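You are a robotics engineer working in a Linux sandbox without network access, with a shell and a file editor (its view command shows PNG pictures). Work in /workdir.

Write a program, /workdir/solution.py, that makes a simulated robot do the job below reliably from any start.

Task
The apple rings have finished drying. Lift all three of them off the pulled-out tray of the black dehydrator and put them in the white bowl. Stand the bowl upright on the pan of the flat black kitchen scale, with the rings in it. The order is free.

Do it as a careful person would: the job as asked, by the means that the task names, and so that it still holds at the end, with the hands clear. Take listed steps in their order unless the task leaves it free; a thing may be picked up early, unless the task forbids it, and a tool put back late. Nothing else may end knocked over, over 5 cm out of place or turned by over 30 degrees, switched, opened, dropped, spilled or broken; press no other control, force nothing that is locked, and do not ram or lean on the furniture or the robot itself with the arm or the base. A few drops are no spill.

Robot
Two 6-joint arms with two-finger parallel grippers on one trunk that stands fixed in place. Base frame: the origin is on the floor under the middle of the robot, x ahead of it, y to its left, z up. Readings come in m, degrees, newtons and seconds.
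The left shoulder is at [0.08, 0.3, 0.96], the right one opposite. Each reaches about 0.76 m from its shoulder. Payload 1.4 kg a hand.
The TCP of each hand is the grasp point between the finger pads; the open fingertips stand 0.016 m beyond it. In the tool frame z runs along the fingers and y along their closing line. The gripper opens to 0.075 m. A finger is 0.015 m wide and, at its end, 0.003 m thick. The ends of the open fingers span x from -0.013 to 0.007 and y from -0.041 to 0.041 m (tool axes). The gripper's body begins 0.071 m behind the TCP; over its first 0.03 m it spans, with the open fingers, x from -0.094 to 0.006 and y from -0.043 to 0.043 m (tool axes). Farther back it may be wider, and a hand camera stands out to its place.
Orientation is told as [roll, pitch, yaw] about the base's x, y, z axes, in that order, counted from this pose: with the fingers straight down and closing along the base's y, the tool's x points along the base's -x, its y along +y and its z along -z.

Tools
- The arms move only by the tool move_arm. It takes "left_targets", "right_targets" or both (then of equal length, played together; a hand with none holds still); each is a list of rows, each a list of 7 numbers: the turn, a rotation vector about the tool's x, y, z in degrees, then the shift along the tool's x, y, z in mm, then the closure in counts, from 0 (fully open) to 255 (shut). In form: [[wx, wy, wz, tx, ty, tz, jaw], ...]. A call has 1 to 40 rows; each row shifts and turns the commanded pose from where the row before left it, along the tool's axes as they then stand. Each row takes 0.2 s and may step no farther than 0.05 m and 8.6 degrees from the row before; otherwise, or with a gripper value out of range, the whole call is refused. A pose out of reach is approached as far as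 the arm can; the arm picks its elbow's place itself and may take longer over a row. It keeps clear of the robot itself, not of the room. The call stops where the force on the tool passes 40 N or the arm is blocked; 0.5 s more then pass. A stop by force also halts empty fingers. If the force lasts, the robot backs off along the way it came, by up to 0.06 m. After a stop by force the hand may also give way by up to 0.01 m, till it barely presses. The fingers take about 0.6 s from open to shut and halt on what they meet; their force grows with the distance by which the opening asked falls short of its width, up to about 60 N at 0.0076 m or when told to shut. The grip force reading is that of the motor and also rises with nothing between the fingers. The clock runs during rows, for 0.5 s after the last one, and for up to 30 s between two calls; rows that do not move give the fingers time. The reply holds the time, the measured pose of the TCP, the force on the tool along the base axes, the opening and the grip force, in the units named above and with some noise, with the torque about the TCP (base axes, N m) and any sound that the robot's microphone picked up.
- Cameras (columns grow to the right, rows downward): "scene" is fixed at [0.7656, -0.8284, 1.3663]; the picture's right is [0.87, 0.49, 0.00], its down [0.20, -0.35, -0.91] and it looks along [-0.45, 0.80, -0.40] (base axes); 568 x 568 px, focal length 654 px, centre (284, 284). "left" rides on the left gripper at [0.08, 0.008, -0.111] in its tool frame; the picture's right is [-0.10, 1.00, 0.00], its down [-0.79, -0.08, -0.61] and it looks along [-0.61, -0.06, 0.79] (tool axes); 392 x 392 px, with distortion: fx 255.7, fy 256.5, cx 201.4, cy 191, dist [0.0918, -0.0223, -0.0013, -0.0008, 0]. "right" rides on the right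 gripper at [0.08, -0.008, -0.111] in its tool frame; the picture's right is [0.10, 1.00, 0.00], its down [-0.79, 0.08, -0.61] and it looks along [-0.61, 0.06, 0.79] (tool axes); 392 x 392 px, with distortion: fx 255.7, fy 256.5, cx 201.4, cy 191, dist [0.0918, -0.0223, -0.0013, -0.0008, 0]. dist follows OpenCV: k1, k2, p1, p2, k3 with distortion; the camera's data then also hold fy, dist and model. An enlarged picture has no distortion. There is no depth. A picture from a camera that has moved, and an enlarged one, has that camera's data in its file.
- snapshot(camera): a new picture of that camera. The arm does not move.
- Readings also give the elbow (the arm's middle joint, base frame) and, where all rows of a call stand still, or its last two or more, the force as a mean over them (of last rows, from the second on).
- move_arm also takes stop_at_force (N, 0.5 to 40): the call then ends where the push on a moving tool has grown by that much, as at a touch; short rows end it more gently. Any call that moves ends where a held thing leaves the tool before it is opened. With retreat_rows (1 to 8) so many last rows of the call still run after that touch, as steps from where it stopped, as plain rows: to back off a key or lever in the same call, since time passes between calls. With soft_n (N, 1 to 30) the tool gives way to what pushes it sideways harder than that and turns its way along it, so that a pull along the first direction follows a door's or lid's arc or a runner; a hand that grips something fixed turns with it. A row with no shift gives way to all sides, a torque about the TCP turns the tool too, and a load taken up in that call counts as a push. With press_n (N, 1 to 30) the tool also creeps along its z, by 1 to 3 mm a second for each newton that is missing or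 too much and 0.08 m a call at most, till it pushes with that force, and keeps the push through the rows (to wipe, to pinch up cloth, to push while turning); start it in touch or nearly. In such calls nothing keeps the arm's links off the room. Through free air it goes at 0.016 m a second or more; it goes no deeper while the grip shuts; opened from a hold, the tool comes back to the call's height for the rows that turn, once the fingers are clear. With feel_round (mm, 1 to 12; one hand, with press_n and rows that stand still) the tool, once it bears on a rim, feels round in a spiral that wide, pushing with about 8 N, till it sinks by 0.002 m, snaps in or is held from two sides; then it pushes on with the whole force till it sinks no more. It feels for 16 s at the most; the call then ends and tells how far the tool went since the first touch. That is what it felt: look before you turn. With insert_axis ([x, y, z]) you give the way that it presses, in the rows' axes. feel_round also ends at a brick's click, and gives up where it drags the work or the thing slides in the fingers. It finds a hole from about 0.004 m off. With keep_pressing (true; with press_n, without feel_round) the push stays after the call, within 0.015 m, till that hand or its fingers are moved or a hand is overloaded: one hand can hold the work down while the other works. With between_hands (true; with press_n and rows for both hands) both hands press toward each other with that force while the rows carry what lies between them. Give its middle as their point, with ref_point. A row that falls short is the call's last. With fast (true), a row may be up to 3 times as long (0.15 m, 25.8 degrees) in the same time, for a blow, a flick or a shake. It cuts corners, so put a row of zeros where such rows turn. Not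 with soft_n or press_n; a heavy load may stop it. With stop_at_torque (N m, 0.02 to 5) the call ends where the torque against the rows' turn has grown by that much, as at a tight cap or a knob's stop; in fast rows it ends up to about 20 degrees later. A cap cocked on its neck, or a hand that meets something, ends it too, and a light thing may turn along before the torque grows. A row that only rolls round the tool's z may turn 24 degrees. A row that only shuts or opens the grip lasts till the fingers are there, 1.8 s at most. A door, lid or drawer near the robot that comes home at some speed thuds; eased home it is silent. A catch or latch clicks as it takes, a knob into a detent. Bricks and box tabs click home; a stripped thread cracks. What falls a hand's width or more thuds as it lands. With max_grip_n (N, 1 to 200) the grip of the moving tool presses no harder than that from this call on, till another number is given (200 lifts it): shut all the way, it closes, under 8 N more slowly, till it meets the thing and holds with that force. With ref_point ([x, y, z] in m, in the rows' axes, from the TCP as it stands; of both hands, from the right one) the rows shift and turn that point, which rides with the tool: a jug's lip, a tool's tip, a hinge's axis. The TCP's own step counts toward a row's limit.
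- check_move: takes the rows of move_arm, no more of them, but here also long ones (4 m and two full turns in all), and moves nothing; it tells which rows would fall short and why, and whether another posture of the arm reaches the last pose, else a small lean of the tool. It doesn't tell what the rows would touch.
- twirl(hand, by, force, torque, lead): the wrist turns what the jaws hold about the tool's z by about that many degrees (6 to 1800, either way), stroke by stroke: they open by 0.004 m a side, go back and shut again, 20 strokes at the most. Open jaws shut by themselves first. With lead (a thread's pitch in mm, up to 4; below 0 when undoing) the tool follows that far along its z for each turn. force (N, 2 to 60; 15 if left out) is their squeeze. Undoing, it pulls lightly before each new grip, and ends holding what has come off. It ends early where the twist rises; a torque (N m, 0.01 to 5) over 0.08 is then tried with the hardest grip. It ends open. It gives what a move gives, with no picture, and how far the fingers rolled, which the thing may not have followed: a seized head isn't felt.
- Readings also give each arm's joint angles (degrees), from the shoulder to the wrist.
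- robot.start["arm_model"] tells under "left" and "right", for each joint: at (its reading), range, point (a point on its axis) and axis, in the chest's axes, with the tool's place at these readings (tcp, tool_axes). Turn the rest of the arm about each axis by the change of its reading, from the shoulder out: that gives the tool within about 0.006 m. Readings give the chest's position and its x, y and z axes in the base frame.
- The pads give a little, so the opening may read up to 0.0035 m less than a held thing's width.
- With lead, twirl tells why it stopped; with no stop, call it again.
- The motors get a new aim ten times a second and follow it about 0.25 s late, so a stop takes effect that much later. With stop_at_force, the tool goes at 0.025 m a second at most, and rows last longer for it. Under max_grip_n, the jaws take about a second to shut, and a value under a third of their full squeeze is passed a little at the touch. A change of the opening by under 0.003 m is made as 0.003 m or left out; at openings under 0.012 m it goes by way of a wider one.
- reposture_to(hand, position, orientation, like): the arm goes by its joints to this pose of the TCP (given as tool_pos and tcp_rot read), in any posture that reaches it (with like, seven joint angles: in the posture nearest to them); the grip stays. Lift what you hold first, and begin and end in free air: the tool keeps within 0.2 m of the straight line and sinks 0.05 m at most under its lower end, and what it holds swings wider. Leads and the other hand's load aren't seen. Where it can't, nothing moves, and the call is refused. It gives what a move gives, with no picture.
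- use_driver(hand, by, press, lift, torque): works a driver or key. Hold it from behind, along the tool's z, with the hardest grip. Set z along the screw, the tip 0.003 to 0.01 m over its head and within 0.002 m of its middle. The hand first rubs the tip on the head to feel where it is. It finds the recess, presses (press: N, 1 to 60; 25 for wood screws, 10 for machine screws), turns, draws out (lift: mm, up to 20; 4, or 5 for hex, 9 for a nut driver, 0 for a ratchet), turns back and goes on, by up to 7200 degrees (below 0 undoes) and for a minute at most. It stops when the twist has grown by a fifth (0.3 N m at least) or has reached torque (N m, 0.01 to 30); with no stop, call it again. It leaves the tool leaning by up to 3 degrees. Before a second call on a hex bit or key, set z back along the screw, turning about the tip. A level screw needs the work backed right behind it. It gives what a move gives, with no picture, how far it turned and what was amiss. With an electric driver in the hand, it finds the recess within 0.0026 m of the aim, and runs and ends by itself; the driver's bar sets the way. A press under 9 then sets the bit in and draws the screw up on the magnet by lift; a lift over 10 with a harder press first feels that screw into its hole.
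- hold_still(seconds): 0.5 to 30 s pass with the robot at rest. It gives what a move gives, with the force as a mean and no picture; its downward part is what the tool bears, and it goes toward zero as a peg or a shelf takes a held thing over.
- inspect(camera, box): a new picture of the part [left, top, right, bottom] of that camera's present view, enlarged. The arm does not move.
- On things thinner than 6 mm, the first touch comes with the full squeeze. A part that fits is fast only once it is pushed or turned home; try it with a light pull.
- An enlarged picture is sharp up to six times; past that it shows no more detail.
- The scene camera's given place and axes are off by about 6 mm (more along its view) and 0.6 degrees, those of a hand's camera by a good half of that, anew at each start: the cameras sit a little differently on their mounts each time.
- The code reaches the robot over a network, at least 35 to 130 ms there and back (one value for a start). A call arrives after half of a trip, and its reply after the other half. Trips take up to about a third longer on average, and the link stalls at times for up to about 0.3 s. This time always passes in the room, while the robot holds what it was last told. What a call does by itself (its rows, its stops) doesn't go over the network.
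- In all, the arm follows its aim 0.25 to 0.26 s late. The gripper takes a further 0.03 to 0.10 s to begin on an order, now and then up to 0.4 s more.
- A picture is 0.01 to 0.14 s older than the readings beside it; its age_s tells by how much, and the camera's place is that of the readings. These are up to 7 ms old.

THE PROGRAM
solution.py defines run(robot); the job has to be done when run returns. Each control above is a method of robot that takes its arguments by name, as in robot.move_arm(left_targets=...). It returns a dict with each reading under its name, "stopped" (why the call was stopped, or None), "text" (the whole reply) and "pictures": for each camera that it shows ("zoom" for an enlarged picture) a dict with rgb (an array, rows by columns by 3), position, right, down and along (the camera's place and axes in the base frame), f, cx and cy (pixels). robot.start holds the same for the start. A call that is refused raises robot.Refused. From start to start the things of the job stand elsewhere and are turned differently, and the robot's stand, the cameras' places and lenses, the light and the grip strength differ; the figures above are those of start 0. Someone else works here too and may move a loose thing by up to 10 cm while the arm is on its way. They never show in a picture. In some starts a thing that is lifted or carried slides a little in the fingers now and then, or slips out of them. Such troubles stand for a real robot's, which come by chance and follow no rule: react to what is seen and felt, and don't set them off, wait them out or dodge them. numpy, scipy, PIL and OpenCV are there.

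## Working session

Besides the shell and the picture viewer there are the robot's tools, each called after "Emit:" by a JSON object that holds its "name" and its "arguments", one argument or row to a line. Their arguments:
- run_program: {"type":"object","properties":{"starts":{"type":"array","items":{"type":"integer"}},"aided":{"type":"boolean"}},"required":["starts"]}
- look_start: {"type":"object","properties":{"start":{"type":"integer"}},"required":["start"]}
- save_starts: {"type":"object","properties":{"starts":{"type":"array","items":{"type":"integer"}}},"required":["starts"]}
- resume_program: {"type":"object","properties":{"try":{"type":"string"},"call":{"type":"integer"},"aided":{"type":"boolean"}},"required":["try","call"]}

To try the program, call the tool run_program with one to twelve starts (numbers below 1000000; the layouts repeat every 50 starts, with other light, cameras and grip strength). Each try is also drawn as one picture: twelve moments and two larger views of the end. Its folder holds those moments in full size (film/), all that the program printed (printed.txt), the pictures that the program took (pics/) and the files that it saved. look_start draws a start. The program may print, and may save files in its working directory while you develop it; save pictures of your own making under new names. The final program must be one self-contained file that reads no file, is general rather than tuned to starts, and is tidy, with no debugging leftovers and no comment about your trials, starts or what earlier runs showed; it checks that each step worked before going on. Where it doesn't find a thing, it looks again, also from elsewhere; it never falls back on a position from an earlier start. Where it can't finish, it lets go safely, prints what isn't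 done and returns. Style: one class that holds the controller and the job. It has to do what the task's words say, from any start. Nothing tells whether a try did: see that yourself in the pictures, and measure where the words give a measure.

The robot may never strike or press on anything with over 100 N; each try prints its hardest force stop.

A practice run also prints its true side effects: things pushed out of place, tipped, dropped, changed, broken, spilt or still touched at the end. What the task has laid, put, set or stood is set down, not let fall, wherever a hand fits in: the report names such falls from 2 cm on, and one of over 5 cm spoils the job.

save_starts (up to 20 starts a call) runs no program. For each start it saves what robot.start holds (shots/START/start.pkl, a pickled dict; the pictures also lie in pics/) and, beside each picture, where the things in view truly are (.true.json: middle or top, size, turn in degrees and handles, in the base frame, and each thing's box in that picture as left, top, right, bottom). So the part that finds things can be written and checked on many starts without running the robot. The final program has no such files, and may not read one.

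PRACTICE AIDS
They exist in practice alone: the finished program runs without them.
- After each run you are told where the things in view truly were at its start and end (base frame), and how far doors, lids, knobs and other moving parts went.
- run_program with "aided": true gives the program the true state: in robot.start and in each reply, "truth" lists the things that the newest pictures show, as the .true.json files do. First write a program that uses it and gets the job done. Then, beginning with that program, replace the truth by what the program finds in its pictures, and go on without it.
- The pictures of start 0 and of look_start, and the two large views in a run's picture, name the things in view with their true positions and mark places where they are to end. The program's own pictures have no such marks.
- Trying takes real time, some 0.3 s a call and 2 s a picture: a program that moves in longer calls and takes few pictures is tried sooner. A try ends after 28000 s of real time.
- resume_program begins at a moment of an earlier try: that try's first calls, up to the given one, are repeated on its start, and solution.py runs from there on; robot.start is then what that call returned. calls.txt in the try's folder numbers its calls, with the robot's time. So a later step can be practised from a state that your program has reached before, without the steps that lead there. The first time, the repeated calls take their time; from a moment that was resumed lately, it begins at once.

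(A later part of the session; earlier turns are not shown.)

Emit:
{"name": "run_program", "arguments": {
  "starts": [269,270,271,272,273,274,275,276,277,278,279,280],
  "aided": true
}}

```text
start 269: the program ran to its end; ended at 316 s after 223 calls; force stops 0; side effects: none; picture: runs/026_start269/film.png
truly, at the start (base frame, m): apple ring middle [0.59, 0.145, 0.931], turned -90.0 degrees; apple ring middle [0.59, 0.25, 0.931], turned -90.0 degrees; apple ring middle [0.575, 0.06, 0.931], turned -90.0 degrees; used dish middle [0.591, -0.143, 0.944], turned -95.0 degrees; kitchen scale tare button middle [0.494, -0.385, 0.929], slid to -0.0 (shut 0.0, open 0.002); kitchen scale middle [0.58, -0.33, 0.919], turned -90.0 degrees; top left unit drawer middle [0.658, 0.38, 0.781], slid to 0.0 (shut 0.0, open 0.475); bottom drying tray middle [0.707, 0.15, 0.931], turned -180.0 degrees; second left unit drawer middle [0.658, 0.38, 0.637], slid to -0.0 (shut 0.0, open 0.475)
truly, at the end (base frame, m): apple ring middle [0.602, -0.334, 0.939], turned -142.0 degrees; used dish top [0.601, -0.332, 0.936], turned -121.0 degrees; apple ring middle [0.602, -0.338, 0.945], turned -142.0 degrees; apple ring middle [0.602, -0.345, 0.951], turned -145.0 degrees; used dish middle [0.601, -0.332, 0.962], turned -121.0 degrees; kitchen scale pan top [0.598, -0.33, 0.928], turned -90.0 degrees; kitchen scale tare button middle [0.494, -0.385, 0.929], slid to -0.0 (shut 0.0, open 0.002); kitchen scale middle [0.58, -0.33, 0.919], turned -90.0 degrees
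truly, parts that move: kitchen scale tare button slides from 0 (shut) to 2 (open) mm: -0 at the start, -0 to -0 on the way, -0 at the end; top left unit drawer slides from 0 (shut) to 475 (open) mm: 0 at the start, 0 to 0 on the way, 0 at the end; second left unit drawer slides from 0 (shut) to 475 (open) mm: -0 at the start, -0 to -0 on the way, -0 at the end; dehydrator door turns from 0 (shut) to 192 (open) degrees: 192 at the start, 192 to 192 on the way, 192 at the end; left middle cupboard door turns from 0 (shut) to 108 (open) degrees: 0 at the start, 0 to 0 on the way, 0 at the end
Trying again, as the bowl does not sit well in the fingers.
Trying again, as the left arm stopped: stopped in row 4 (left hand): the held thing left the tool; the commanded pose is now the measured one.
calls 223 pics 62 t 311.8 cal [True, True]

start 270: the program ran to its end; ended at 188 s after 134 calls; force stops 0; side effects: none; picture: runs/026_start270/film.png
truly, at the start (base frame, m): apple ring middle [0.54, 0.245, 0.931], turned -90.0 degrees; apple ring middle [0.54, 0.35, 0.931], turned -90.0 degrees; apple ring middle [0.525, 0.16, 0.931], turned -90.0 degrees; used dish middle [0.541, -0.041, 0.944], turned -5.0 degrees; kitchen scale pan top [0.548, -0.23, 0.928], turned -90.0 degrees; kitchen scale tare button middle [0.444, -0.285, 0.929], slid to -0.0 (shut 0.0, open 0.002); kitchen scale middle [0.53, -0.23, 0.919], turned -90.0 degrees; bottom drying tray middle [0.657, 0.25, 0.931], turned -180.0 degrees; top left unit drawer middle [0.608, 0.48, 0.781], slid to 0.0 (shut 0.0, open 0.475); right middle cupboard door middle [0.409, -0.445, 0.511], turned to 0.0 degrees (shut 0.0, open 108.0); second left unit drawer middle [0.608, 0.48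, 0.637], slid to -0.0 (shut 0.0, open 0.475)
truly, at the end (base frame, m): apple ring middle [0.555, -0.237, 0.951], turned -135.0 degrees; used dish middle [0.548, -0.227, 0.962], turned -31.0 degrees; kitchen scale tare button middle [0.444, -0.285, 0.929], slid to -0.0 (shut 0.0, open 0.002); kitchen scale middle [0.53, -0.23, 0.919], turned -90.0 degrees; bottom drying tray middle [0.657, 0.25, 0.931], turned -180.0 degrees; dehydrator door middle [0.697, 0.25, 1.243], turned to 192.0 degrees (shut 0.0, open 192.0)
truly, parts that move: kitchen scale tare button slides from 0 (shut) to 2 (open) mm: -0 at the start, -0 to -0 on the way, -0 at the end; top left unit drawer slides from 0 (shut) to 475 (open) mm: 0 at the start, 0 to 0 on the way, 0 at the end; right middle cupboard door turns from 0 (shut) to 108 (open) degrees: 0 at the start, 0 to 0 on the way, 0 at the end; second left unit drawer slides from 0 (shut) to 475 (open) mm: -0 at the start, -0 to -0 on the way, -0 at the end; dehydrator door turns from 0 (shut) to 192 (open) degrees: 192 at the start, 192 to 192 on the way, 192 at the end
calls 134 pics 40 t 183.1 cal [True, True]

start 271: the program ran to its end; ended at 206 s after 121 calls; force stops 0; side effects: none; picture: runs/026_start271/film.png
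truly, at the start (base frame, m): apple ring middle [0.49, 0.145, 0.931], turned -90.0 degrees; apple ring middle [0.49, 0.25, 0.931], turned -90.0 degrees; apple ring middle [0.475, 0.06, 0.931], turned -90.0 degrees; used dish middle [0.429, -0.149, 0.944], turned 94.0 degrees; kitchen scale pan top [0.498, -0.33, 0.928], turned -90.0 degrees; kitchen scale tare button middle [0.394, -0.385, 0.929], slid to -0.0 (shut 0.0, open 0.002); kitchen scale middle [0.48, -0.33, 0.919], turned -90.0 degrees; bottom drying tray middle [0.607, 0.15, 0.931], turned -180.0 degrees; top left unit drawer middle [0.558, 0.38, 0.781], slid to 0.0 (shut 0.0, open 0.475); cutting board middle [0.63, 0.525, 0.917], turned -87.0 degrees; dehydrator door middle [0.647, 0.15, 1.243], turned to 192.0 degrees (shut 0.0, open 192.0)
truly, at the end (base frame, m): apple ring middle [0.512, -0.335, 0.945], turned -155.0 degrees; apple ring middle [0.515, -0.341, 0.951], turned -154.0 degrees; apple ring middle [0.511, -0.332, 0.939], turned -151.0 degrees; used dish middle [0.509, -0.33, 0.962], turned 64.0 degrees; kitchen scale tare button middle [0.394, -0.385, 0.929], slid to -0.0 (shut 0.0, open 0.002); kitchen scale middle [0.48, -0.33, 0.919], turned -90.0 degrees; bottom drying tray middle [0.607, 0.15, 0.931], turned -180.0 degrees; dehydrator door middle [0.647, 0.15, 1.243], turned to 192.0 degrees (shut 0.0, open 192.0); cutting board middle [0.63, 0.525, 0.917], turned -87.0 degrees
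truly, parts that move: kitchen scale tare button slides from 0 (shut) to 2 (open) mm: -0 at the start, -0 to -0 on the way, -0 at the end; top left unit drawer slides from 0 (shut) to 475 (open) mm: 0 at the start, 0 to 0 on the way, 0 at the end; dehydrator door turns from 0 (shut) to 192 (open) degrees: 192 at the start, 192 to 192 on the way, 192 at the end; second left unit drawer slides from 0 (shut) to 475 (open) mm: -0 at the start, -0 to -0 on the way, -0 at the end; left middle cupboard door turns from 0 (shut) to 108 (open) degrees: 0 at the start, 0 to 0 on the way, 0 at the end
calls 121 pics 38 t 201.8 cal [True, True]

start 272: the program ran to its end; ended at 448 s after 224 calls; force stops 0; side effects: none; picture: runs/026_start272/film.png
truly, at the start (base frame, m): apple ring middle [0.54, 0.145, 0.931], turned -90.0 degrees; apple ring middle [0.54, 0.25, 0.931], turned -90.0 degrees; apple ring middle [0.525, 0.06, 0.931], turned -90.0 degrees; used dish middle [0.571, -0.145, 0.944], turned -3.0 degrees; kitchen scale pan top [0.548, -0.33, 0.928], turned -90.0 degrees; kitchen scale tare button middle [0.444, -0.385, 0.929], slid to -0.0 (shut 0.0, open 0.002); kitchen scale middle [0.53, -0.33, 0.919], turned -90.0 degrees; top left unit drawer middle [0.608, 0.38, 0.781], slid to 0.0 (shut 0.0, open 0.475); bottom drying tray middle [0.657, 0.15, 0.931], turned -180.0 degrees; second left unit drawer middle [0.608, 0.38, 0.637], slid to -0.0 (shut 0.0, open 0.475); left middle cupboard door middle [0.409, -0.095, 0.511], turned to 0.0 degrees (shut 0.0, open 108.0); cutting board middle [0.68, 0.525, 0.917], turned -87.0 degrees
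truly, at the end (base frame, m): apple ring middle [0.561, -0.334, 0.951], turned -147.0 degrees; apple ring middle [0.56, -0.336, 0.945], turned -148.0 degrees; used dish middle [0.558, -0.331, 0.962], turned -34.0 degrees; kitchen scale tare button middle [0.444, -0.385, 0.929], slid to -0.0 (shut 0.0, open 0.002); kitchen scale middle [0.53, -0.33, 0.919], turned -90.0 degrees; bottom drying tray middle [0.657, 0.15, 0.931], turned -180.0 degrees; top left unit drawer middle [0.608, 0.38, 0.781], slid to 0.0 (shut 0.0, open 0.475)
truly, parts that move: kitchen scale tare button slides from 0 (shut) to 2 (open) mm: -0 at the start, -0 to -0 on the way, -0 at the end; top left unit drawer slides from 0 (shut) to 475 (open) mm: 0 at the start, 0 to 0 on the way, 0 at the end; second left unit drawer slides from 0 (shut) to 475 (open) mm: -0 at the start, -0 to -0 on the way, -0 at the end; left middle cupboard door turns from 0 (shut) to 108 (open) degrees: 0 at the start, 0 to 0 on the way, 0 at the end; dehydrator door turns from 0 (shut) to 192 (open) degrees: 192 at the start, 192 to 192 on the way, 192 at the end
Trying again, as the left arm stopped: stopped in row 1 (left hand): the held thing left the tool; the commanded pose is now the measured one.
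Not sure: no ring lies about, but only 2 were seen to go into the bowl.
calls 224 pics 77 t 448.3 cal [True, True]

start 273: the program ran to its end; ended at 269 s after 193 calls; force stops 0; side effects: none; picture: runs/026_start273/film.png
truly, at the start (base frame, m): apple ring middle [0.49, 0.145, 0.931], turned -90.0 degrees; apple ring middle [0.49, 0.25, 0.931], turned -90.0 degrees; apple ring middle [0.475, 0.06, 0.931], turned -90.0 degrees; used dish middle [0.453, -0.151, 0.944], turned -89.0 degrees; kitchen scale pan top [0.498, -0.33, 0.928], turned -90.0 degrees; kitchen scale tare button middle [0.394, -0.385, 0.929], slid to -0.0 (shut 0.0, open 0.002); kitchen scale middle [0.48, -0.33, 0.919], turned -90.0 degrees; bottom drying tray middle [0.607, 0.15, 0.931], turned -180.0 degrees; top left unit drawer middle [0.558, 0.38, 0.781], slid to 0.0 (shut 0.0, open 0.475); cutting board middle [0.63, 0.525, 0.917], turned -87.0 degrees; dehydrator door middle [0.647, 0.15, 1.243], turned to 192.0 degrees (shut 0.0, open 192.0)
truly, at the end (base frame, m): apple ring middle [0.504, -0.34, 0.951], turned -158.0 degrees; used dish middle [0.506, -0.338, 0.962], turned -119.0 degrees; kitchen scale tare button middle [0.394, -0.385, 0.929], slid to -0.0 (shut 0.0, open 0.002); kitchen scale middle [0.48, -0.33, 0.919], turned -90.0 degrees; bottom drying tray middle [0.607, 0.15, 0.931], turned -180.0 degrees; dehydrator door middle [0.647, 0.15, 1.243], turned to 192.0 degrees (shut 0.0, open 192.0); cutting board middle [0.63, 0.525, 0.917], turned -87.0 degrees
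truly, parts that move: kitchen scale tare button slides from 0 (shut) to 2 (open) mm: -0 at the start, -0 to -0 on the way, -0 at the end; top left unit drawer slides from 0 (shut) to 475 (open) mm: 0 at the start, 0 to 0 on the way, 0 at the end; dehydrator door turns from 0 (shut) to 192 (open) degrees: 192 at the start, 192 to 192 on the way, 192 at the end; left middle cupboard door turns from 0 (shut) to 108 (open) degrees: 0 at the start, 0 to 0 on the way, 0 at the end; second left unit drawer slides from 0 (shut) to 475 (open) mm: -0 at the start, -0 to -0 on the way, -0 at the end
Trying again, as the left hand cannot reach into the bowl.
Trying again, as the left arm stopped: stopped in row 3 (left hand): the held thing left the tool; the commanded pose is now the measured one.
calls 193 pics 59 t 264.2 cal [True, True]

start 274: the program ran to its end; ended at 394 s after 194 calls; force stops 0; side effects: none; picture: runs/026_start274/film.png
truly, at the start (base frame, m): apple ring middle [0.49, 0.145, 0.931], turned -90.0 degrees; apple ring middle [0.49, 0.25, 0.931], turned -90.0 degrees; apple ring middle [0.475, 0.06, 0.931], turned -90.0 degrees; used dish middle [0.448, -0.147, 0.944], turned 83.0 degrees; kitchen scale pan top [0.498, -0.33, 0.928], turned -90.0 degrees; kitchen scale tare button middle [0.394, -0.385, 0.929], slid to -0.0 (shut 0.0, open 0.002); kitchen scale middle [0.48, -0.33, 0.919], turned -90.0 degrees; bottom drying tray middle [0.607, 0.15, 0.931], turned -180.0 degrees; top left unit drawer middle [0.558, 0.38, 0.781], slid to 0.0 (shut 0.0, open 0.475); cutting board middle [0.63, 0.525, 0.917], turned -87.0 degrees; dehydrator door middle [0.647, 0.15, 1.243], turned to 192.0 degrees (shut 0.0, open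 192.0)
truly, at the end (base frame, m): apple ring middle [0.514, -0.328, 0.945], turned -163.0 degrees; apple ring middle [0.497, -0.33, 0.951], turned -12.0 degrees; used dish middle [0.509, -0.326, 0.962], turned 53.0 degrees; kitchen scale tare button middle [0.394, -0.385, 0.929], slid to -0.0 (shut 0.0, open 0.002); kitchen scale middle [0.48, -0.33, 0.919], turned -90.0 degrees; bottom drying tray middle [0.607, 0.15, 0.931], turned 180.0 degrees; top left unit drawer middle [0.558, 0.38, 0.781], slid to 0.0 (shut 0.0, open 0.475); cutting board middle [0.63, 0.525, 0.917], turned -87.0 degrees; dehydrator door middle [0.647, 0.15, 1.243], turned to 192.0 degrees (shut 0.0, open 192.0)
truly, parts that move: kitchen scale tare button slides from 0 (shut) to 2 (open) mm: -0 at the start, -0 to -0 on the way, -0 at the end; top left unit drawer slides from 0 (shut) to 475 (open) mm: 0 at the start, 0 to 0 on the way, 0 at the end; dehydrator door turns from 0 (shut) to 192 (open) degrees: 192 at the start, 192 to 192 on the way, 192 at the end; left middle cupboard door turns from 0 (shut) to 108 (open) degrees: 0 at the start, 0 to 0 on the way, 0 at the end; second left unit drawer slides from 0 (shut) to 475 (open) mm: -0 at the start, -0 to -0 on the way, -0 at the end
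Trying again, as the left arm stopped: stopped in row 1 (left hand): the held thing left the tool; the commanded pose is now the measured one.
Not sure: no ring lies about, but only 2 were seen to go into the bowl.
calls 194 pics 70 t 394.3 cal [True, True]

start 275: the program ran to its end; ended at 474 s after 285 calls; force stops 0; side effects: none; picture: runs/026_start275/film.png
truly, at the start (base frame, m): apple ring middle [0.59, 0.195, 0.931], turned -90.0 degrees; apple ring middle [0.59, 0.3, 0.931], turned -90.0 degrees; apple ring middle [0.575, 0.11, 0.931], turned -90.0 degrees; used dish middle [0.487, -0.104, 0.944], turned -1.0 degrees; kitchen scale pan top [0.598, -0.28, 0.928], turned -90.0 degrees; kitchen scale tare button middle [0.494, -0.335, 0.929], slid to -0.0 (shut 0.0, open 0.002); kitchen scale middle [0.58, -0.28, 0.919], turned -90.0 degrees; top left unit drawer middle [0.658, 0.43, 0.781], slid to 0.0 (shut 0.0, open 0.475); bottom drying tray middle [0.707, 0.2, 0.931], turned -180.0 degrees; right middle cupboard door middle [0.459, -0.495, 0.511], turned to 0.0 degrees (shut 0.0, open 108.0)
truly, at the end (base frame, m): apple ring middle [0.603, -0.288, 0.939], turned -138.0 degrees; apple ring middle [0.605, -0.291, 0.945], turned -143.0 degrees; apple ring middle [0.551, -0.016, 0.913], turned 30.0 degrees; used dish middle [0.602, -0.287, 0.962], turned -26.0 degrees; kitchen scale pan top [0.598, -0.28, 0.928], turned -90.0 degrees; kitchen scale tare button middle [0.494, -0.335, 0.929], slid to -0.0 (shut 0.0, open 0.002); kitchen scale middle [0.58, -0.28, 0.919], turned -90.0 degrees; bottom drying tray middle [0.702, 0.195, 0.931], turned 180.0 degrees
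truly, parts that move: kitchen scale tare button slides from 0 (shut) to 2 (open) mm: -0 at the start, -0 to -0 on the way, -0 at the end; top left unit drawer slides from 0 (shut) to 475 (open) mm: 0 at the start, 0 to 0 on the way, 0 at the end; right middle cupboard door turns from 0 (shut) to 108 (open) degrees: 0 at the start, 0 to 0 on the way, 0 at the end; dehydrator door turns from 0 (shut) to 192 (open) degrees: 192 at the start, 192 to 192 on the way, 192 at the end; left middle cupboard door turns from 0 (shut) to 108 (open) degrees: 0 at the start, 0 to 0 on the way, 0 at the end; second left unit drawer slides from 0 (shut) to 475 (open) mm: -0 at the start, -0 to -0 on the way, -0 at the end
Trying again, as the left arm stopped: stopped in row 11 (left hand): the held thing left the tool; the commanded pose is now the measured one.
Trying again, as the ring is not between the fingers.
Trying again, as the ring is not between the fingers.
Trying again, as the fingers did not come down round the ring.
Trying again, as the fingers did not come down round the ring.
Trying again, as the fingers did not come down round the ring.
Trying again, as the fingers did not come down round the ring.
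Not done: 1 of the rings could not be put in the bowl.
calls 285 pics 70 t 474.3 cal [True, True]

start 276: the program ran to its end; ended at 226 s after 147 calls; force stops 0; side effects: none; picture: runs/026_start276/film.png
truly, at the start (base frame, m): apple ring middle [0.54, 0.195, 0.931], turned -90.0 degrees; apple ring middle [0.54, 0.3, 0.931], turned -90.0 degrees; apple ring middle [0.525, 0.11, 0.931], turned -90.0 degrees; used dish middle [0.467, -0.093, 0.944], turned 171.0 degrees; kitchen scale pan top [0.548, -0.28, 0.928], turned -90.0 degrees; kitchen scale tare button middle [0.444, -0.335, 0.929], slid to -0.0 (shut 0.0, open 0.002); kitchen scale middle [0.53, -0.28, 0.919], turned -90.0 degrees; top left unit drawer middle [0.608, 0.43, 0.781], slid to 0.0 (shut 0.0, open 0.475); bottom drying tray middle [0.657, 0.2, 0.931], turned -180.0 degrees; second left unit drawer middle [0.608, 0.43, 0.637], slid to -0.0 (shut 0.0, open 0.475); right middle cupboard door middle [0.409, -0.495, 0.511], turned to 0.0 degrees (shut 0.0, open 108.0)
truly, at the end (base frame, m): apple ring middle [0.559, -0.291, 0.951], turned 173.0 degrees; used dish middle [0.559, -0.282, 0.962], turned 134.0 degrees; kitchen scale tare button middle [0.444, -0.335, 0.929], slid to -0.0 (shut 0.0, open 0.002); kitchen scale middle [0.53, -0.28, 0.919], turned -90.0 degrees; bottom drying tray middle [0.657, 0.2, 0.931], turned -180.0 degrees; dehydrator door middle [0.697, 0.2, 1.243], turned to 192.0 degrees (shut 0.0, open 192.0)
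truly, parts that move: kitchen scale tare button slides from 0 (shut) to 2 (open) mm: -0 at the start, -0 to -0 on the way, -0 at the end; top left unit drawer slides from 0 (shut) to 475 (open) mm: 0 at the start, 0 to 0 on the way, 0 at the end; second left unit drawer slides from 0 (shut) to 475 (open) mm: -0 at the start, -0 to -0 on the way, -0 at the end; right middle cupboard door turns from 0 (shut) to 108 (open) degrees: 0 at the start, 0 to 0 on the way, 0 at the end; dehydrator door turns from 0 (shut) to 192 (open) degrees: 192 at the start, 192 to 192 on the way, 192 at the end; left middle cupboard door turns from 0 (shut) to 108 (open) degrees: 0 at the start, 0 to 0 on the way, 0 at the end
Trying again, as the bowl does not sit well in the fingers.
calls 147 pics 45 t 220.8 cal [True, True]

start 277: the program ran to its end; ended at 200 s after 137 calls; force stops 0; side effects: none; picture: runs/026_start277/film.png
truly, at the start (base frame, m): apple ring middle [0.54, 0.245, 0.931], turned -90.0 degrees; apple ring middle [0.54, 0.35, 0.931], turned -90.0 degrees; apple ring middle [0.525, 0.16, 0.931], turned -90.0 degrees; used dish middle [0.526, -0.049, 0.944], turned -97.0 degrees; kitchen scale tare button middle [0.444, -0.285, 0.929], slid to -0.0 (shut 0.0, open 0.002); kitchen scale middle [0.53, -0.23, 0.919], turned -90.0 degrees; bottom drying tray middle [0.657, 0.25, 0.931], turned -180.0 degrees; top left unit drawer middle [0.608, 0.48, 0.781], slid to 0.0 (shut 0.0, open 0.475); right middle cupboard door middle [0.409, -0.445, 0.511], turned to 0.0 degrees (shut 0.0, open 108.0); second left unit drawer middle [0.608, 0.48, 0.637], slid to -0.0 (shut 0.0, open 0.475)
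truly, at the end (base frame, m): apple ring middle [0.554, -0.227, 0.939], turned -134.0 degrees; apple ring middle [0.553, -0.235, 0.951], turned -128.0 degrees; apple ring middle [0.553, -0.232, 0.945], turned -129.0 degrees; used dish middle [0.553, -0.226, 0.962], turned -123.0 degrees; kitchen scale tare button middle [0.444, -0.285, 0.929], slid to -0.0 (shut 0.0, open 0.002); kitchen scale middle [0.53, -0.23, 0.919], turned -90.0 degrees; bottom drying tray middle [0.657, 0.25, 0.931], turned -180.0 degrees; dehydrator door middle [0.697, 0.25, 1.243], turned to 192.0 degrees (shut 0.0, open 192.0)
truly, parts that move: kitchen scale tare button slides from 0 (shut) to 2 (open) mm: -0 at the start, -0 to -0 on the way, -0 at the end; top left unit drawer slides from 0 (shut) to 475 (open) mm: 0 at the start, 0 to 0 on the way, 0 at the end; right middle cupboard door turns from 0 (shut) to 108 (open) degrees: 0 at the start, 0 to 0 on the way, 0 at the end; second left unit drawer slides from 0 (shut) to 475 (open) mm: -0 at the start, -0 to -0 on the way, -0 at the end; dehydrator door turns from 0 (shut) to 192 (open) degrees: 192 at the start, 192 to 192 on the way, 192 at the end
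calls 137 pics 39 t 195.4 cal [True, True]

start 278: the program ran to its end; ended at 524 s after 296 calls; force stops 0; side effects: apple ring was dropped, not set down; apple ring was dropped, not set down; apple ring was let fall 7 cm into its place; apple ring was let fall 6 cm into its place; picture: runs/026_start278/film.png
truly, at the start (base frame, m): apple ring middle [0.54, 0.145, 0.931], turned -90.0 degrees; apple ring middle [0.54, 0.25, 0.931], turned -90.0 degrees; apple ring middle [0.525, 0.06, 0.931], turned -90.0 degrees; used dish middle [0.518, -0.134, 0.944], turned -180.0 degrees; kitchen scale pan top [0.548, -0.33, 0.928], turned -90.0 degrees; kitchen scale tare button middle [0.444, -0.385, 0.929], slid to -0.0 (shut 0.0, open 0.002); kitchen scale middle [0.53, -0.33, 0.919], turned -90.0 degrees; top left unit drawer middle [0.608, 0.38, 0.781], slid to 0.0 (shut 0.0, open 0.475); bottom drying tray middle [0.657, 0.15, 0.931], turned -180.0 degrees; second left unit drawer middle [0.608, 0.38, 0.637], slid to -0.0 (shut 0.0, open 0.475); cutting board middle [0.68, 0.525, 0.917], turned -87.0 degrees; left middle cupboard door middle [0.409, -0.095, 0.511], turned to 0.0 degrees (shut 0.0, open 108.0)
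truly, at the end (base frame, m): apple ring middle [0.56, -0.326, 0.939], turned -145.0 degrees; apple ring middle [0.56, -0.33, 0.951], turned -178.0 degrees; apple ring middle [0.561, -0.329, 0.945], turned -152.0 degrees; used dish middle [0.559, -0.324, 0.962], turned 165.0 degrees; kitchen scale tare button middle [0.444, -0.385, 0.929], slid to -0.0 (shut 0.0, open 0.002); kitchen scale middle [0.53, -0.33, 0.919], turned -90.0 degrees; bottom drying tray middle [0.657, 0.15, 0.931], turned -180.0 degrees; top left unit drawer middle [0.608, 0.38, 0.781], slid to 0.0 (shut 0.0, open 0.475)
truly, parts that move: kitchen scale tare button slides from 0 (shut) to 2 (open) mm: -0 at the start, -0 to -0 on the way, -0 at the end; top left unit drawer slides from 0 (shut) to 475 (open) mm: 0 at the start, 0 to 0 on the way, 0 at the end; second left unit drawer slides from 0 (shut) to 475 (open) mm: -0 at the start, -0 to -0 on the way, -0 at the end; left middle cupboard door turns from 0 (shut) to 108 (open) degrees: 0 at the start, 0 to 0 on the way, 0 at the end; dehydrator door turns from 0 (shut) to 192 (open) degrees: 192 at the start, 192 to 192 on the way, 192 at the end
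Trying again, as the left hand cannot reach into the bowl.
Trying again, as the bowl does not sit well in the fingers.
Trying again, as the left arm stopped: stopped in row 10 (left hand): the held thing left the tool; the commanded pose is now the measured one.
Trying again, as the left arm stopped: stopped in row 1 (left hand): the held thing left the tool; the commanded pose is now the measured one.
Trying again, as the left arm stopped: stopped in row 9 (left hand): the held thing left the tool; the commanded pose is now the measured one.
Not sure: no ring lies about, but only 1 were seen to go into the bowl.
calls 296 pics 97 t 523.8 cal [True, True]

start 279: the program ran to its end; ended at 202 s after 135 calls; force stops 0; side effects: none; picture: runs/026_start279/film.png
truly, at the start (base frame, m): apple ring middle [0.59, 0.145, 0.931], turned -90.0 degrees; apple ring middle [0.59, 0.25, 0.931], turned -90.0 degrees; apple ring middle [0.575, 0.06, 0.931], turned -90.0 degrees; used dish middle [0.486, -0.145, 0.944], turned -85.0 degrees; kitchen scale pan top [0.598, -0.33, 0.928], turned -90.0 degrees; kitchen scale tare button middle [0.494, -0.385, 0.929], slid to -0.0 (shut 0.0, open 0.002); kitchen scale middle [0.58, -0.33, 0.919], turned -90.0 degrees; top left unit drawer middle [0.658, 0.38, 0.781], slid to 0.0 (shut 0.0, open 0.475); bottom drying tray middle [0.707, 0.15, 0.931], turned -180.0 degrees; second left unit drawer middle [0.658, 0.38, 0.637], slid to -0.0 (shut 0.0, open 0.475)
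truly, at the end (base frame, m): apple ring middle [0.61, -0.336, 0.945], turned -143.0 degrees; apple ring middle [0.614, -0.346, 0.951], turned -141.0 degrees; used dish middle [0.61, -0.334, 0.962], turned -114.0 degrees; kitchen scale pan top [0.598, -0.33, 0.928], turned -90.0 degrees; kitchen scale tare button middle [0.494, -0.385, 0.929], slid to -0.0 (shut 0.0, open 0.002); kitchen scale middle [0.58, -0.33, 0.919], turned -90.0 degrees
truly, parts that move: kitchen scale tare button slides from 0 (shut) to 2 (open) mm: -0 at the start, -0 to -0 on the way, -0 at the end; top left unit drawer slides from 0 (shut) to 475 (open) mm: 0 at the start, 0 to 0 on the way, 0 at the end; second left unit drawer slides from 0 (shut) to 475 (open) mm: -0 at the start, -0 to -0 on the way, -0 at the end; dehydrator door turns from 0 (shut) to 192 (open) degrees: 192 at the start, 192 to 192 on the way, 192 at the end; left middle cupboard door turns from 0 (shut) to 108 (open) degrees: 0 at the start, 0 to 0 on the way, 0 at the end
calls 135 pics 41 t 197.1 cal [True, True]

start 280: the program ran to its end; ended at 200 s after 139 calls; force stops 0; side effects: none; picture: runs/026_start280/film.png
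truly, at the start (base frame, m): apple ring middle [0.54, 0.245, 0.931], turned -90.0 degrees; apple ring middle [0.54, 0.35, 0.931], turned -90.0 degrees; apple ring middle [0.525, 0.16, 0.931], turned -90.0 degrees; used dish middle [0.55, -0.049, 0.944], turned -3.0 degrees; kitchen scale middle [0.53, -0.23, 0.919], turned -90.0 degrees; bottom drying tray middle [0.657, 0.25, 0.931], turned -180.0 degrees; top left unit drawer middle [0.608, 0.48, 0.781], slid to 0.0 (shut 0.0, open 0.475); right middle cupboard door middle [0.409, -0.445, 0.511], turned to 0.0 degrees (shut 0.0, open 108.0); second left unit drawer middle [0.608, 0.48, 0.637], slid to -0.0 (shut 0.0, open 0.475)
truly, at the end (base frame, m): apple ring middle [0.548, -0.233, 0.939], turned -122.0 degrees; used dish top [0.548, -0.231, 0.936], turned -22.0 degrees; apple ring middle [0.553, -0.243, 0.951], turned -128.0 degrees; apple ring middle [0.551, -0.236, 0.945], turned -129.0 degrees; used dish middle [0.548, -0.231, 0.962], turned -22.0 degrees; kitchen scale tare button middle [0.444, -0.285, 0.929], slid to -0.0 (shut 0.0, open 0.002); kitchen scale middle [0.53, -0.23, 0.919], turned -90.0 degrees; bottom drying tray middle [0.657, 0.25, 0.931], turned -180.0 degrees; dehydrator door middle [0.697, 0.25, 1.243], turned to 192.0 degrees (shut 0.0, open 192.0)
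truly, parts that move: top left unit drawer slides from 0 (shut) to 475 (open) mm: 0 at the start, 0 to 0 on the way, 0 at the end; right middle cupboard door turns from 0 (shut) to 108 (open) degrees: 0 at the start, 0 to 0 on the way, 0 at the end; second left unit drawer slides from 0 (shut) to 475 (open) mm: -0 at the start, -0 to -0 on the way, -0 at the end; dehydrator door turns from 0 (shut) to 192 (open) degrees: 192 at the start, 192 to 192 on the way, 192 at the end; kitchen scale tare button slides from 0 (shut) to 2 (open) mm: -0 at the start, -0 to -0 on the way, -0 at the end
calls 139 pics 41 t 196.6 cal [True, True]
```

```bash
cd /workdir; ls; ls runs | tail -30; cat dev/mk.sh; cat dev/tr.sh; wc -l dev/p_*.py
```

```text
dev
pics
runs
shots
solution.py
start0
024_start253
024_start254
024_start255
024_start256
024_start259
024_start261
025_start129
025_start255
025_start257
025_start258
025_start260
025_start262
025_start263
025_start264
025_start265
025_start266
025_start267
025_start268
026_start269
026_start270
026_start271
026_start272
026_start273
026_start274
026_start275
026_start276
026_start277
026_start278
026_start279
026_start280
#!/bin/bash
cd /workdir/dev
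cat p_head.py p_init.py p_move.py p_see.py p_job.py > final.py
if [ "$1" = final ]; then cp final.py ../solution.py; else cat final.py tail_dev.py > ../solution.py; fi
python3 -m py_compile ../solution.py && rm -rf ../__pycache__
#!/bin/bash
# tr.sh run from to [width]
awk -v a=$2 -v b=$3 '{ if ($1 ~ /^[0-9]+$/) n=$1+0; if (n>=a && n<=b) print }' /workdir/runs/$1/trace.txt | sed 's/  */ /g; s/\[ /[/g' | cut -c1-${4:-170}
   67 dev/p_head.py
   28 dev/p_init.py
   14 dev/p_init0.py
  525 dev/p_job.py
  155 dev/p_move.py
  356 dev/p_see.py
 1145 total
```

```bash
cd /workdir/dev; cat p_head.py p_init.py p_move.py
```

```text
"""Puts the dried apple rings into the bowl and stands the bowl on the kitchen scale.

Things are found by fitting their outlines to the edges in a picture.  The arms'
readings are some degrees and millimetres off, so every grip and every set-down is
steered by that hand's own camera, which is first calibrated on the fingertips.
Lengths are in metres, angles in degrees, places in the base frame.
"""
from types import SimpleNamespace

import cv2
import numpy as np
from scipy.spatial.transform import Rotation

HANDS = ("left", "right")
UP = np.array([0.0, 0.0, 1.0])
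FINGERS_DOWN = np.diag([-1.0, 1.0, -1.0])

# The workplace: the stretch of counter to search, and a height that clears what stands on it.
COUNTER_Z = 0.91
HEIGHT_DOUBT = 0.03
WORK_ZONE = np.array([[0.28, -0.70], [0.85, 0.60]])
TRAVEL_Z = COUNTER_Z + 0.125

# The things.  A ring's place is the middle of its upper face, the bowl's the middle
# of its foot, the scale's the middle of its top.
RING_COUNT = 3
RING_RADIUS = 0.032
BOWL_RADIUS = 0.0748
BOWL_WALL = 0.004
BOWL_RIM_Z = 0.067
BOWL_SPHERE_Z = 0.072
BOWL_FOOT_RADIUS = 0.034
BOWL_WALL_SLOPE = 20.0
BOWL_PROFILE = ((0.036, 0.0), (0.058, 0.024), (0.071, 0.046), (0.077, 0.070))
SCALE_HALF = np.array([0.110, 0.085])
SCALE_CORNER_RADIUS = 0.022
SCALE_HEIGHT = 0.018
SCALE_DISPLAY = np.array([[-0.100, -0.030], [-0.0756, -0.030], [-0.0756, 0.030], [-0.100, 0.030]])
PAN_OFFSET = 0.018
PAN_HALF = 0.07
TRAY_HEIGHT = 0.031
RING_GRIP_N = 4
BOWL_GRIP_N = 60

# The gripper, in tool axes.  Finger points are measured from the finger's inner face.
# The footprint is what the tilted hand covers, seen from above with the fingertips at the origin.
FULL_OPENING = 0.075
SHUT = 255
FINGERTIP = np.array([0.004, 0.0, 0.016])
PINCH_DEPTH = 0.0042
FINGER_OUTLINE = np.array([[0.006, 0.0067, -0.008], [0.005, 0.0036, 0.0145], [0.0053, 0.0023, 0.016],
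                           [0.0053, 0.0, 0.016], [-0.0055, -0.001, 0.010], [-0.0142, -0.001, -0.001]])
FINGER_HULL = np.array([[0.007, 0.0, 0.016], [0.007, 0.004, 0.016], [-0.007, 0.0, 0.016], [-0.02, 0.0, 0.0],
                        [-0.09, 0.0, -0.05], [-0.09, 0.02, -0.06], [0.007, 0.0, -0.06], [0.007, 0.026, -0.058]])
BODY_HULL = np.array([[x, y, z] for x in (-0.094, 0.007) for y in (-0.065, 0.065) for z in (-0.1, -0.05)])
GRIPPER_FOOTPRINT = np.array([[0.0, 0.043, 0.0], [0.0, -0.043, 0.0], [-0.03, 0.055, 0.0], [-0.03, -0.055, 0.0],
                              [-0.06, 0.06, 0.0], [-0.06, -0.06, 0.0], [-0.14, 0.02, 0.0], [-0.14, -0.02, 0.0]])
CLEAR_SIGHT = np.array([-0.29, 0.0, 0.957])
HELD_BOWL_SPHERE = np.array([-0.006, 0.073, 0.005])

# The arms: a posture with the elbow up, the least bend that the elbow is to keep,
# and how far a hand at least turns inward to take a ring.
POSTURE = np.array([0.0, 30.0, 0.0, 80.0, 20.0, 90.0, 0.0])
ELBOW, LEAST_ELBOW_BEND = 3, 28.0
LEAST_SLANT = 20.0


class AppleRingJob:
    """The controller and the job.  A step that goes wrong raises RuntimeError and is tried afresh."""

    def __init__(self, robot):
        self.robot = robot
        self.reading = robot.start
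        self.models = self._models()
        self.arms = {hand: self._arm(hand) for hand in HANDS}
        self.bowl = self.bowl_from_afar = self.bowl_brought_to = self.scale = self.scale_missed_at = None
        self.loose_rings, self.missed_grips = [], []
        self.rings_in_bowl = 0
        self.counter_searched = False

    def _arm(self, hand):
        """One arm's build, and what is known about its state."""
        start = self.robot.start
        model, picture = start["arm_model"][hand], start["pictures"][hand]
        chest, chest_axes = np.array(start["chest position"]), np.array(start["chest axes"])
        place, axes = self._read(hand)
        limits = np.array(model["range"], float)
        limits[ELBOW, 0] = LEAST_ELBOW_BEND
        camera = axes.T @ (picture["position"] - place)
        return SimpleNamespace(
            angles=np.array(model["at"]), limits=limits, points=chest + model["point"] @ chest_axes,
            directions=model["axis"] @ chest_axes, tcp=chest + model["tcp"] @ chest_axes,
            tool=(model["tool_axes"] @ chest_axes).T, aim=(place, axes), jaw=0, lean=np.eye(3), held=None,
            camera_axes=axes.T @ self._camera_axes(picture), camera_given=camera, camera_place=camera, calibrated=False)

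    # ------------------------------------------------------------------ geometry

    @staticmethod
    def _turn(axis, angle):
        return Rotation.from_euler(axis, angle, degrees=True).as_matrix()

    @staticmethod
    def _angle(rotation):
        return np.degrees(Rotation.from_matrix(rotation).magnitude())

    @staticmethod
    def _gap(one, other):
        """The distance between two places, seen from above."""
        return np.linalg.norm((one - other)[..., :2], axis=-1)

    def _alike(self, pose, other, within):
        return np.linalg.norm(pose[0] - other[0]) < within and self._angle(pose[1] @ other[1].T) < 1 + 300 * within

    def _azimuth(self, hand, place):
        x, y, _ = place - self.arms[hand].points[0]
        return np.degrees(np.arctan2(y, x))

    def _outward(self, hand, place):
        return self._turn("z", self._azimuth(hand, place))[:, 0]

    def _pointing(self, azimuth, tilt, roll=0.0):
        """Tool axes with the fingers tilted outward from straight down, and closing across."""
        return self._turn("yxz", [-tilt, roll, azimuth]) @ FINGERS_DOWN

    def _tilted_out(self, hand, place, axes, tilt):
        azimuth = self._azimuth(hand, place)
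        return self._pointing(azimuth, tilt) @ self._pointing(azimuth, 0).T @ axes

    def _reaches(self, hand, place, axes):
        """Whether the joints can put the TCP at this pose."""
        arm = self.arms[hand]
        angles = POSTURE + self._azimuth(hand, place) * np.eye(len(POSTURE))[0]
        for _ in range(25):
            turn, shift, points, directions = np.eye(3), np.zeros(3), [], []
            steps = Rotation.from_rotvec(arm.directions * (angles - arm.angles)[:, None], degrees=True).as_matrix()
            for point, direction, step in zip(arm.points, arm.directions, steps):
                points.append(turn @ point + shift)
                directions.append(turn @ direction)
                turn, shift = turn @ step, shift + turn @ (point - step @ point)
            tcp = turn @ arm.tcp + shift
            miss = np.r_[place - tcp, 0.2 * Rotation.from_matrix(axes @ (turn @ arm.tool).T).as_rotvec()]
            if np.linalg.norm(miss) < 3e-4:
                return True
            jacobian = np.c_[np.cross(directions, tcp - points), 0.2 * np.array(directions)]
            change = np.linalg.solve(jacobian @ jacobian.T + 1e-4 * np.eye(len(angles)), jacobian @ miss)
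            angles = np.clip(angles + np.clip(np.degrees(change), -25, 25), *arm.limits.T)
        return False

    def _at_ease(self, hand, place, axes, sag=0.008):
        """Whether a true pose is in reach with enough to spare for making up the arm's sag."""
        spare = sag * (UP + 0.6 * self._outward(hand, place))
        return self._reaches(hand, place + spare, self._lean(hand, place).T @ axes)

    def _within_reach(self, hand, place, axes):
        """This pose or the nearest one that the joints allow: drawn in toward the arm or, failing that, tilted out."""
        for tilt in (0, 5, 10, 20):
            tilted = self._tilted_out(hand, place, axes, tilt)
            for back in np.arange(0.0, 0.25, 0.003):
                nearer = place - back * self._outward(hand, place)
                if self._reaches(hand, nearer, tilted):
                    return nearer, tilted
        raise RuntimeError(f"the {hand} arm cannot take up a pose")

    # ------------------------------------------------------------------ moving

    def _read(self, hand):
        turn = Rotation.from_euler("xyz", self.reading[hand + "_tcp_rot"], degrees=True)
        return np.array(self.reading[hand + "_tool_pos"]), turn.as_matrix() @ FINGERS_DOWN

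    def _lean(self, hand, place):
        """The turn from the tool's axes as read to its true ones; it goes round with the arm."""
        turn = self._turn("z", self._azimuth(hand, place))
        return turn @ self.arms[hand].lean @ turn.T

    def _pose(self, hand):
        place, axes = self._read(hand)
        return place, self._lean(hand, place) @ axes

    def _opening(self, hand):
        return self.reading[hand + "_grip_width"]

    def _play(self, hand, rows, **options):
        rows = [[*map(float, row), self.arms[hand].jaw] for row in rows]
        for first in range(0, len(rows), 40):
            self.reading = self.robot.move_arm(**{hand + "_targets": rows[first:first + 40]}, **options)
            if self.reading["stopped"]:
                self.arms[hand].aim = self._read(hand)
                if "left the tool" in self.reading["stopped"]:
                    self.arms[hand].held = None
                raise RuntimeError(f"the {hand} arm stopped: {self.reading['stopped']}")

    def _aim(self, hand, poses, pace):
        """Moves the commanded pose along lines through these poses, by no more than pace a row."""
        arm, rows = self.arms[hand], []
        for (start, start_axes), (place, axes) in zip([arm.aim] + poses, poses):
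            turn = Rotation.from_matrix(start_axes.T @ axes).as_rotvec(degrees=True)
            count = 1 + int(max(np.linalg.norm(place - start), np.linalg.norm(turn) * 0.005) / pace)
            passed = start_axes @ Rotation.from_rotvec(np.outer(range(count), turn / count), degrees=True).as_matrix()
            rows += [np.r_[turn, 1000 * (place - start) @ before] / count for before in passed]
        arm.aim = poses[-1]
        self._play(hand, rows)

    def _past(self, hand, place, axes, least_sag=-0.009):
        """The pose to aim at for a true one: past it by as much as the soft joints now trail."""
        (aim, aim_axes), (now, now_axes) = self.arms[hand].aim, self._read(hand)
        trail = Rotation.from_matrix(aim_axes @ now_axes.T).as_rotvec(degrees=True)
        turn = Rotation.from_rotvec(np.clip(trail, -8, 8), degrees=True).as_matrix() @ self._lean(hand, place).T
        return self._within_reach(hand, place + np.clip(aim - now, [-0.025, -0.025, least_sag], 0.035), turn @ axes)

    def _go(self, hand, place, axes, within=0.012, pace=0.04):
        """Goes to a true pose, amending its aim until it is there or can get no nearer."""
        for _ in range(6):
            if self._alike((place, axes), self._pose(hand), within):
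                break
            aim = self._past(hand, place, axes)
            if self._alike(aim, self.arms[hand].aim, within / 2):
                break
            self._aim(hand, [aim], pace)

    def _rise(self, hand, height=TRAVEL_Z, pace=0.04):
        place, axes = self._pose(hand)
        if place[2] < height - 0.01:
            if axes[2, 2] < -np.cos(np.radians(12)):
                axes = self._tilted_out(hand, place, axes, 12)
            self._go(hand, np.r_[place[:2], height], axes, pace=pace)

    def _set_down(self, hand, depth):
        """Lowers a load by this much, then takes the sag out of the aim: the ground bears it, and is not pressed."""
        place, axes = self.arms[hand].aim
        self._aim(hand, [(place - (depth + 0.005) * UP, axes)], pace=0.004)
        self._aim(hand, [self._read(hand)], pace=0.004)

    def _travel(self, hand, place, axes, within=0.012):
        """Goes up, across over everything on the counter, and down to a pose."""
        if self._gap(place, self._pose(hand)[0]) > 0.03 or self._angle(axes @ self._pose(hand)[1].T) > 20:
            self._rise(hand)
            self._go(hand, np.r_[place[:2], max(place[2], TRAVEL_Z)], axes)
        self._go(hand, place, axes, within, pace=0.025)

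    def _park(self, hand):
        """Draws the hand back in front of its shoulder, out of the other one's way."""
        place = np.r_[self.arms[hand].points[0, :2] + [0.24, 0.0], TRAVEL_Z + 0.02]
        self._travel(hand, place, self._pointing(0, 15), within=0.03)

    def _grip(self, hand, opening, force=None):
        arm, jaw = self.arms[hand], int(round(SHUT * (1 - min(opening / FULL_OPENING, 1))))
        if jaw != arm.jaw:
            arm.jaw = jaw
            self._play(hand, np.zeros((3, 6)), **({"max_grip_n": force} if force else {}))
```

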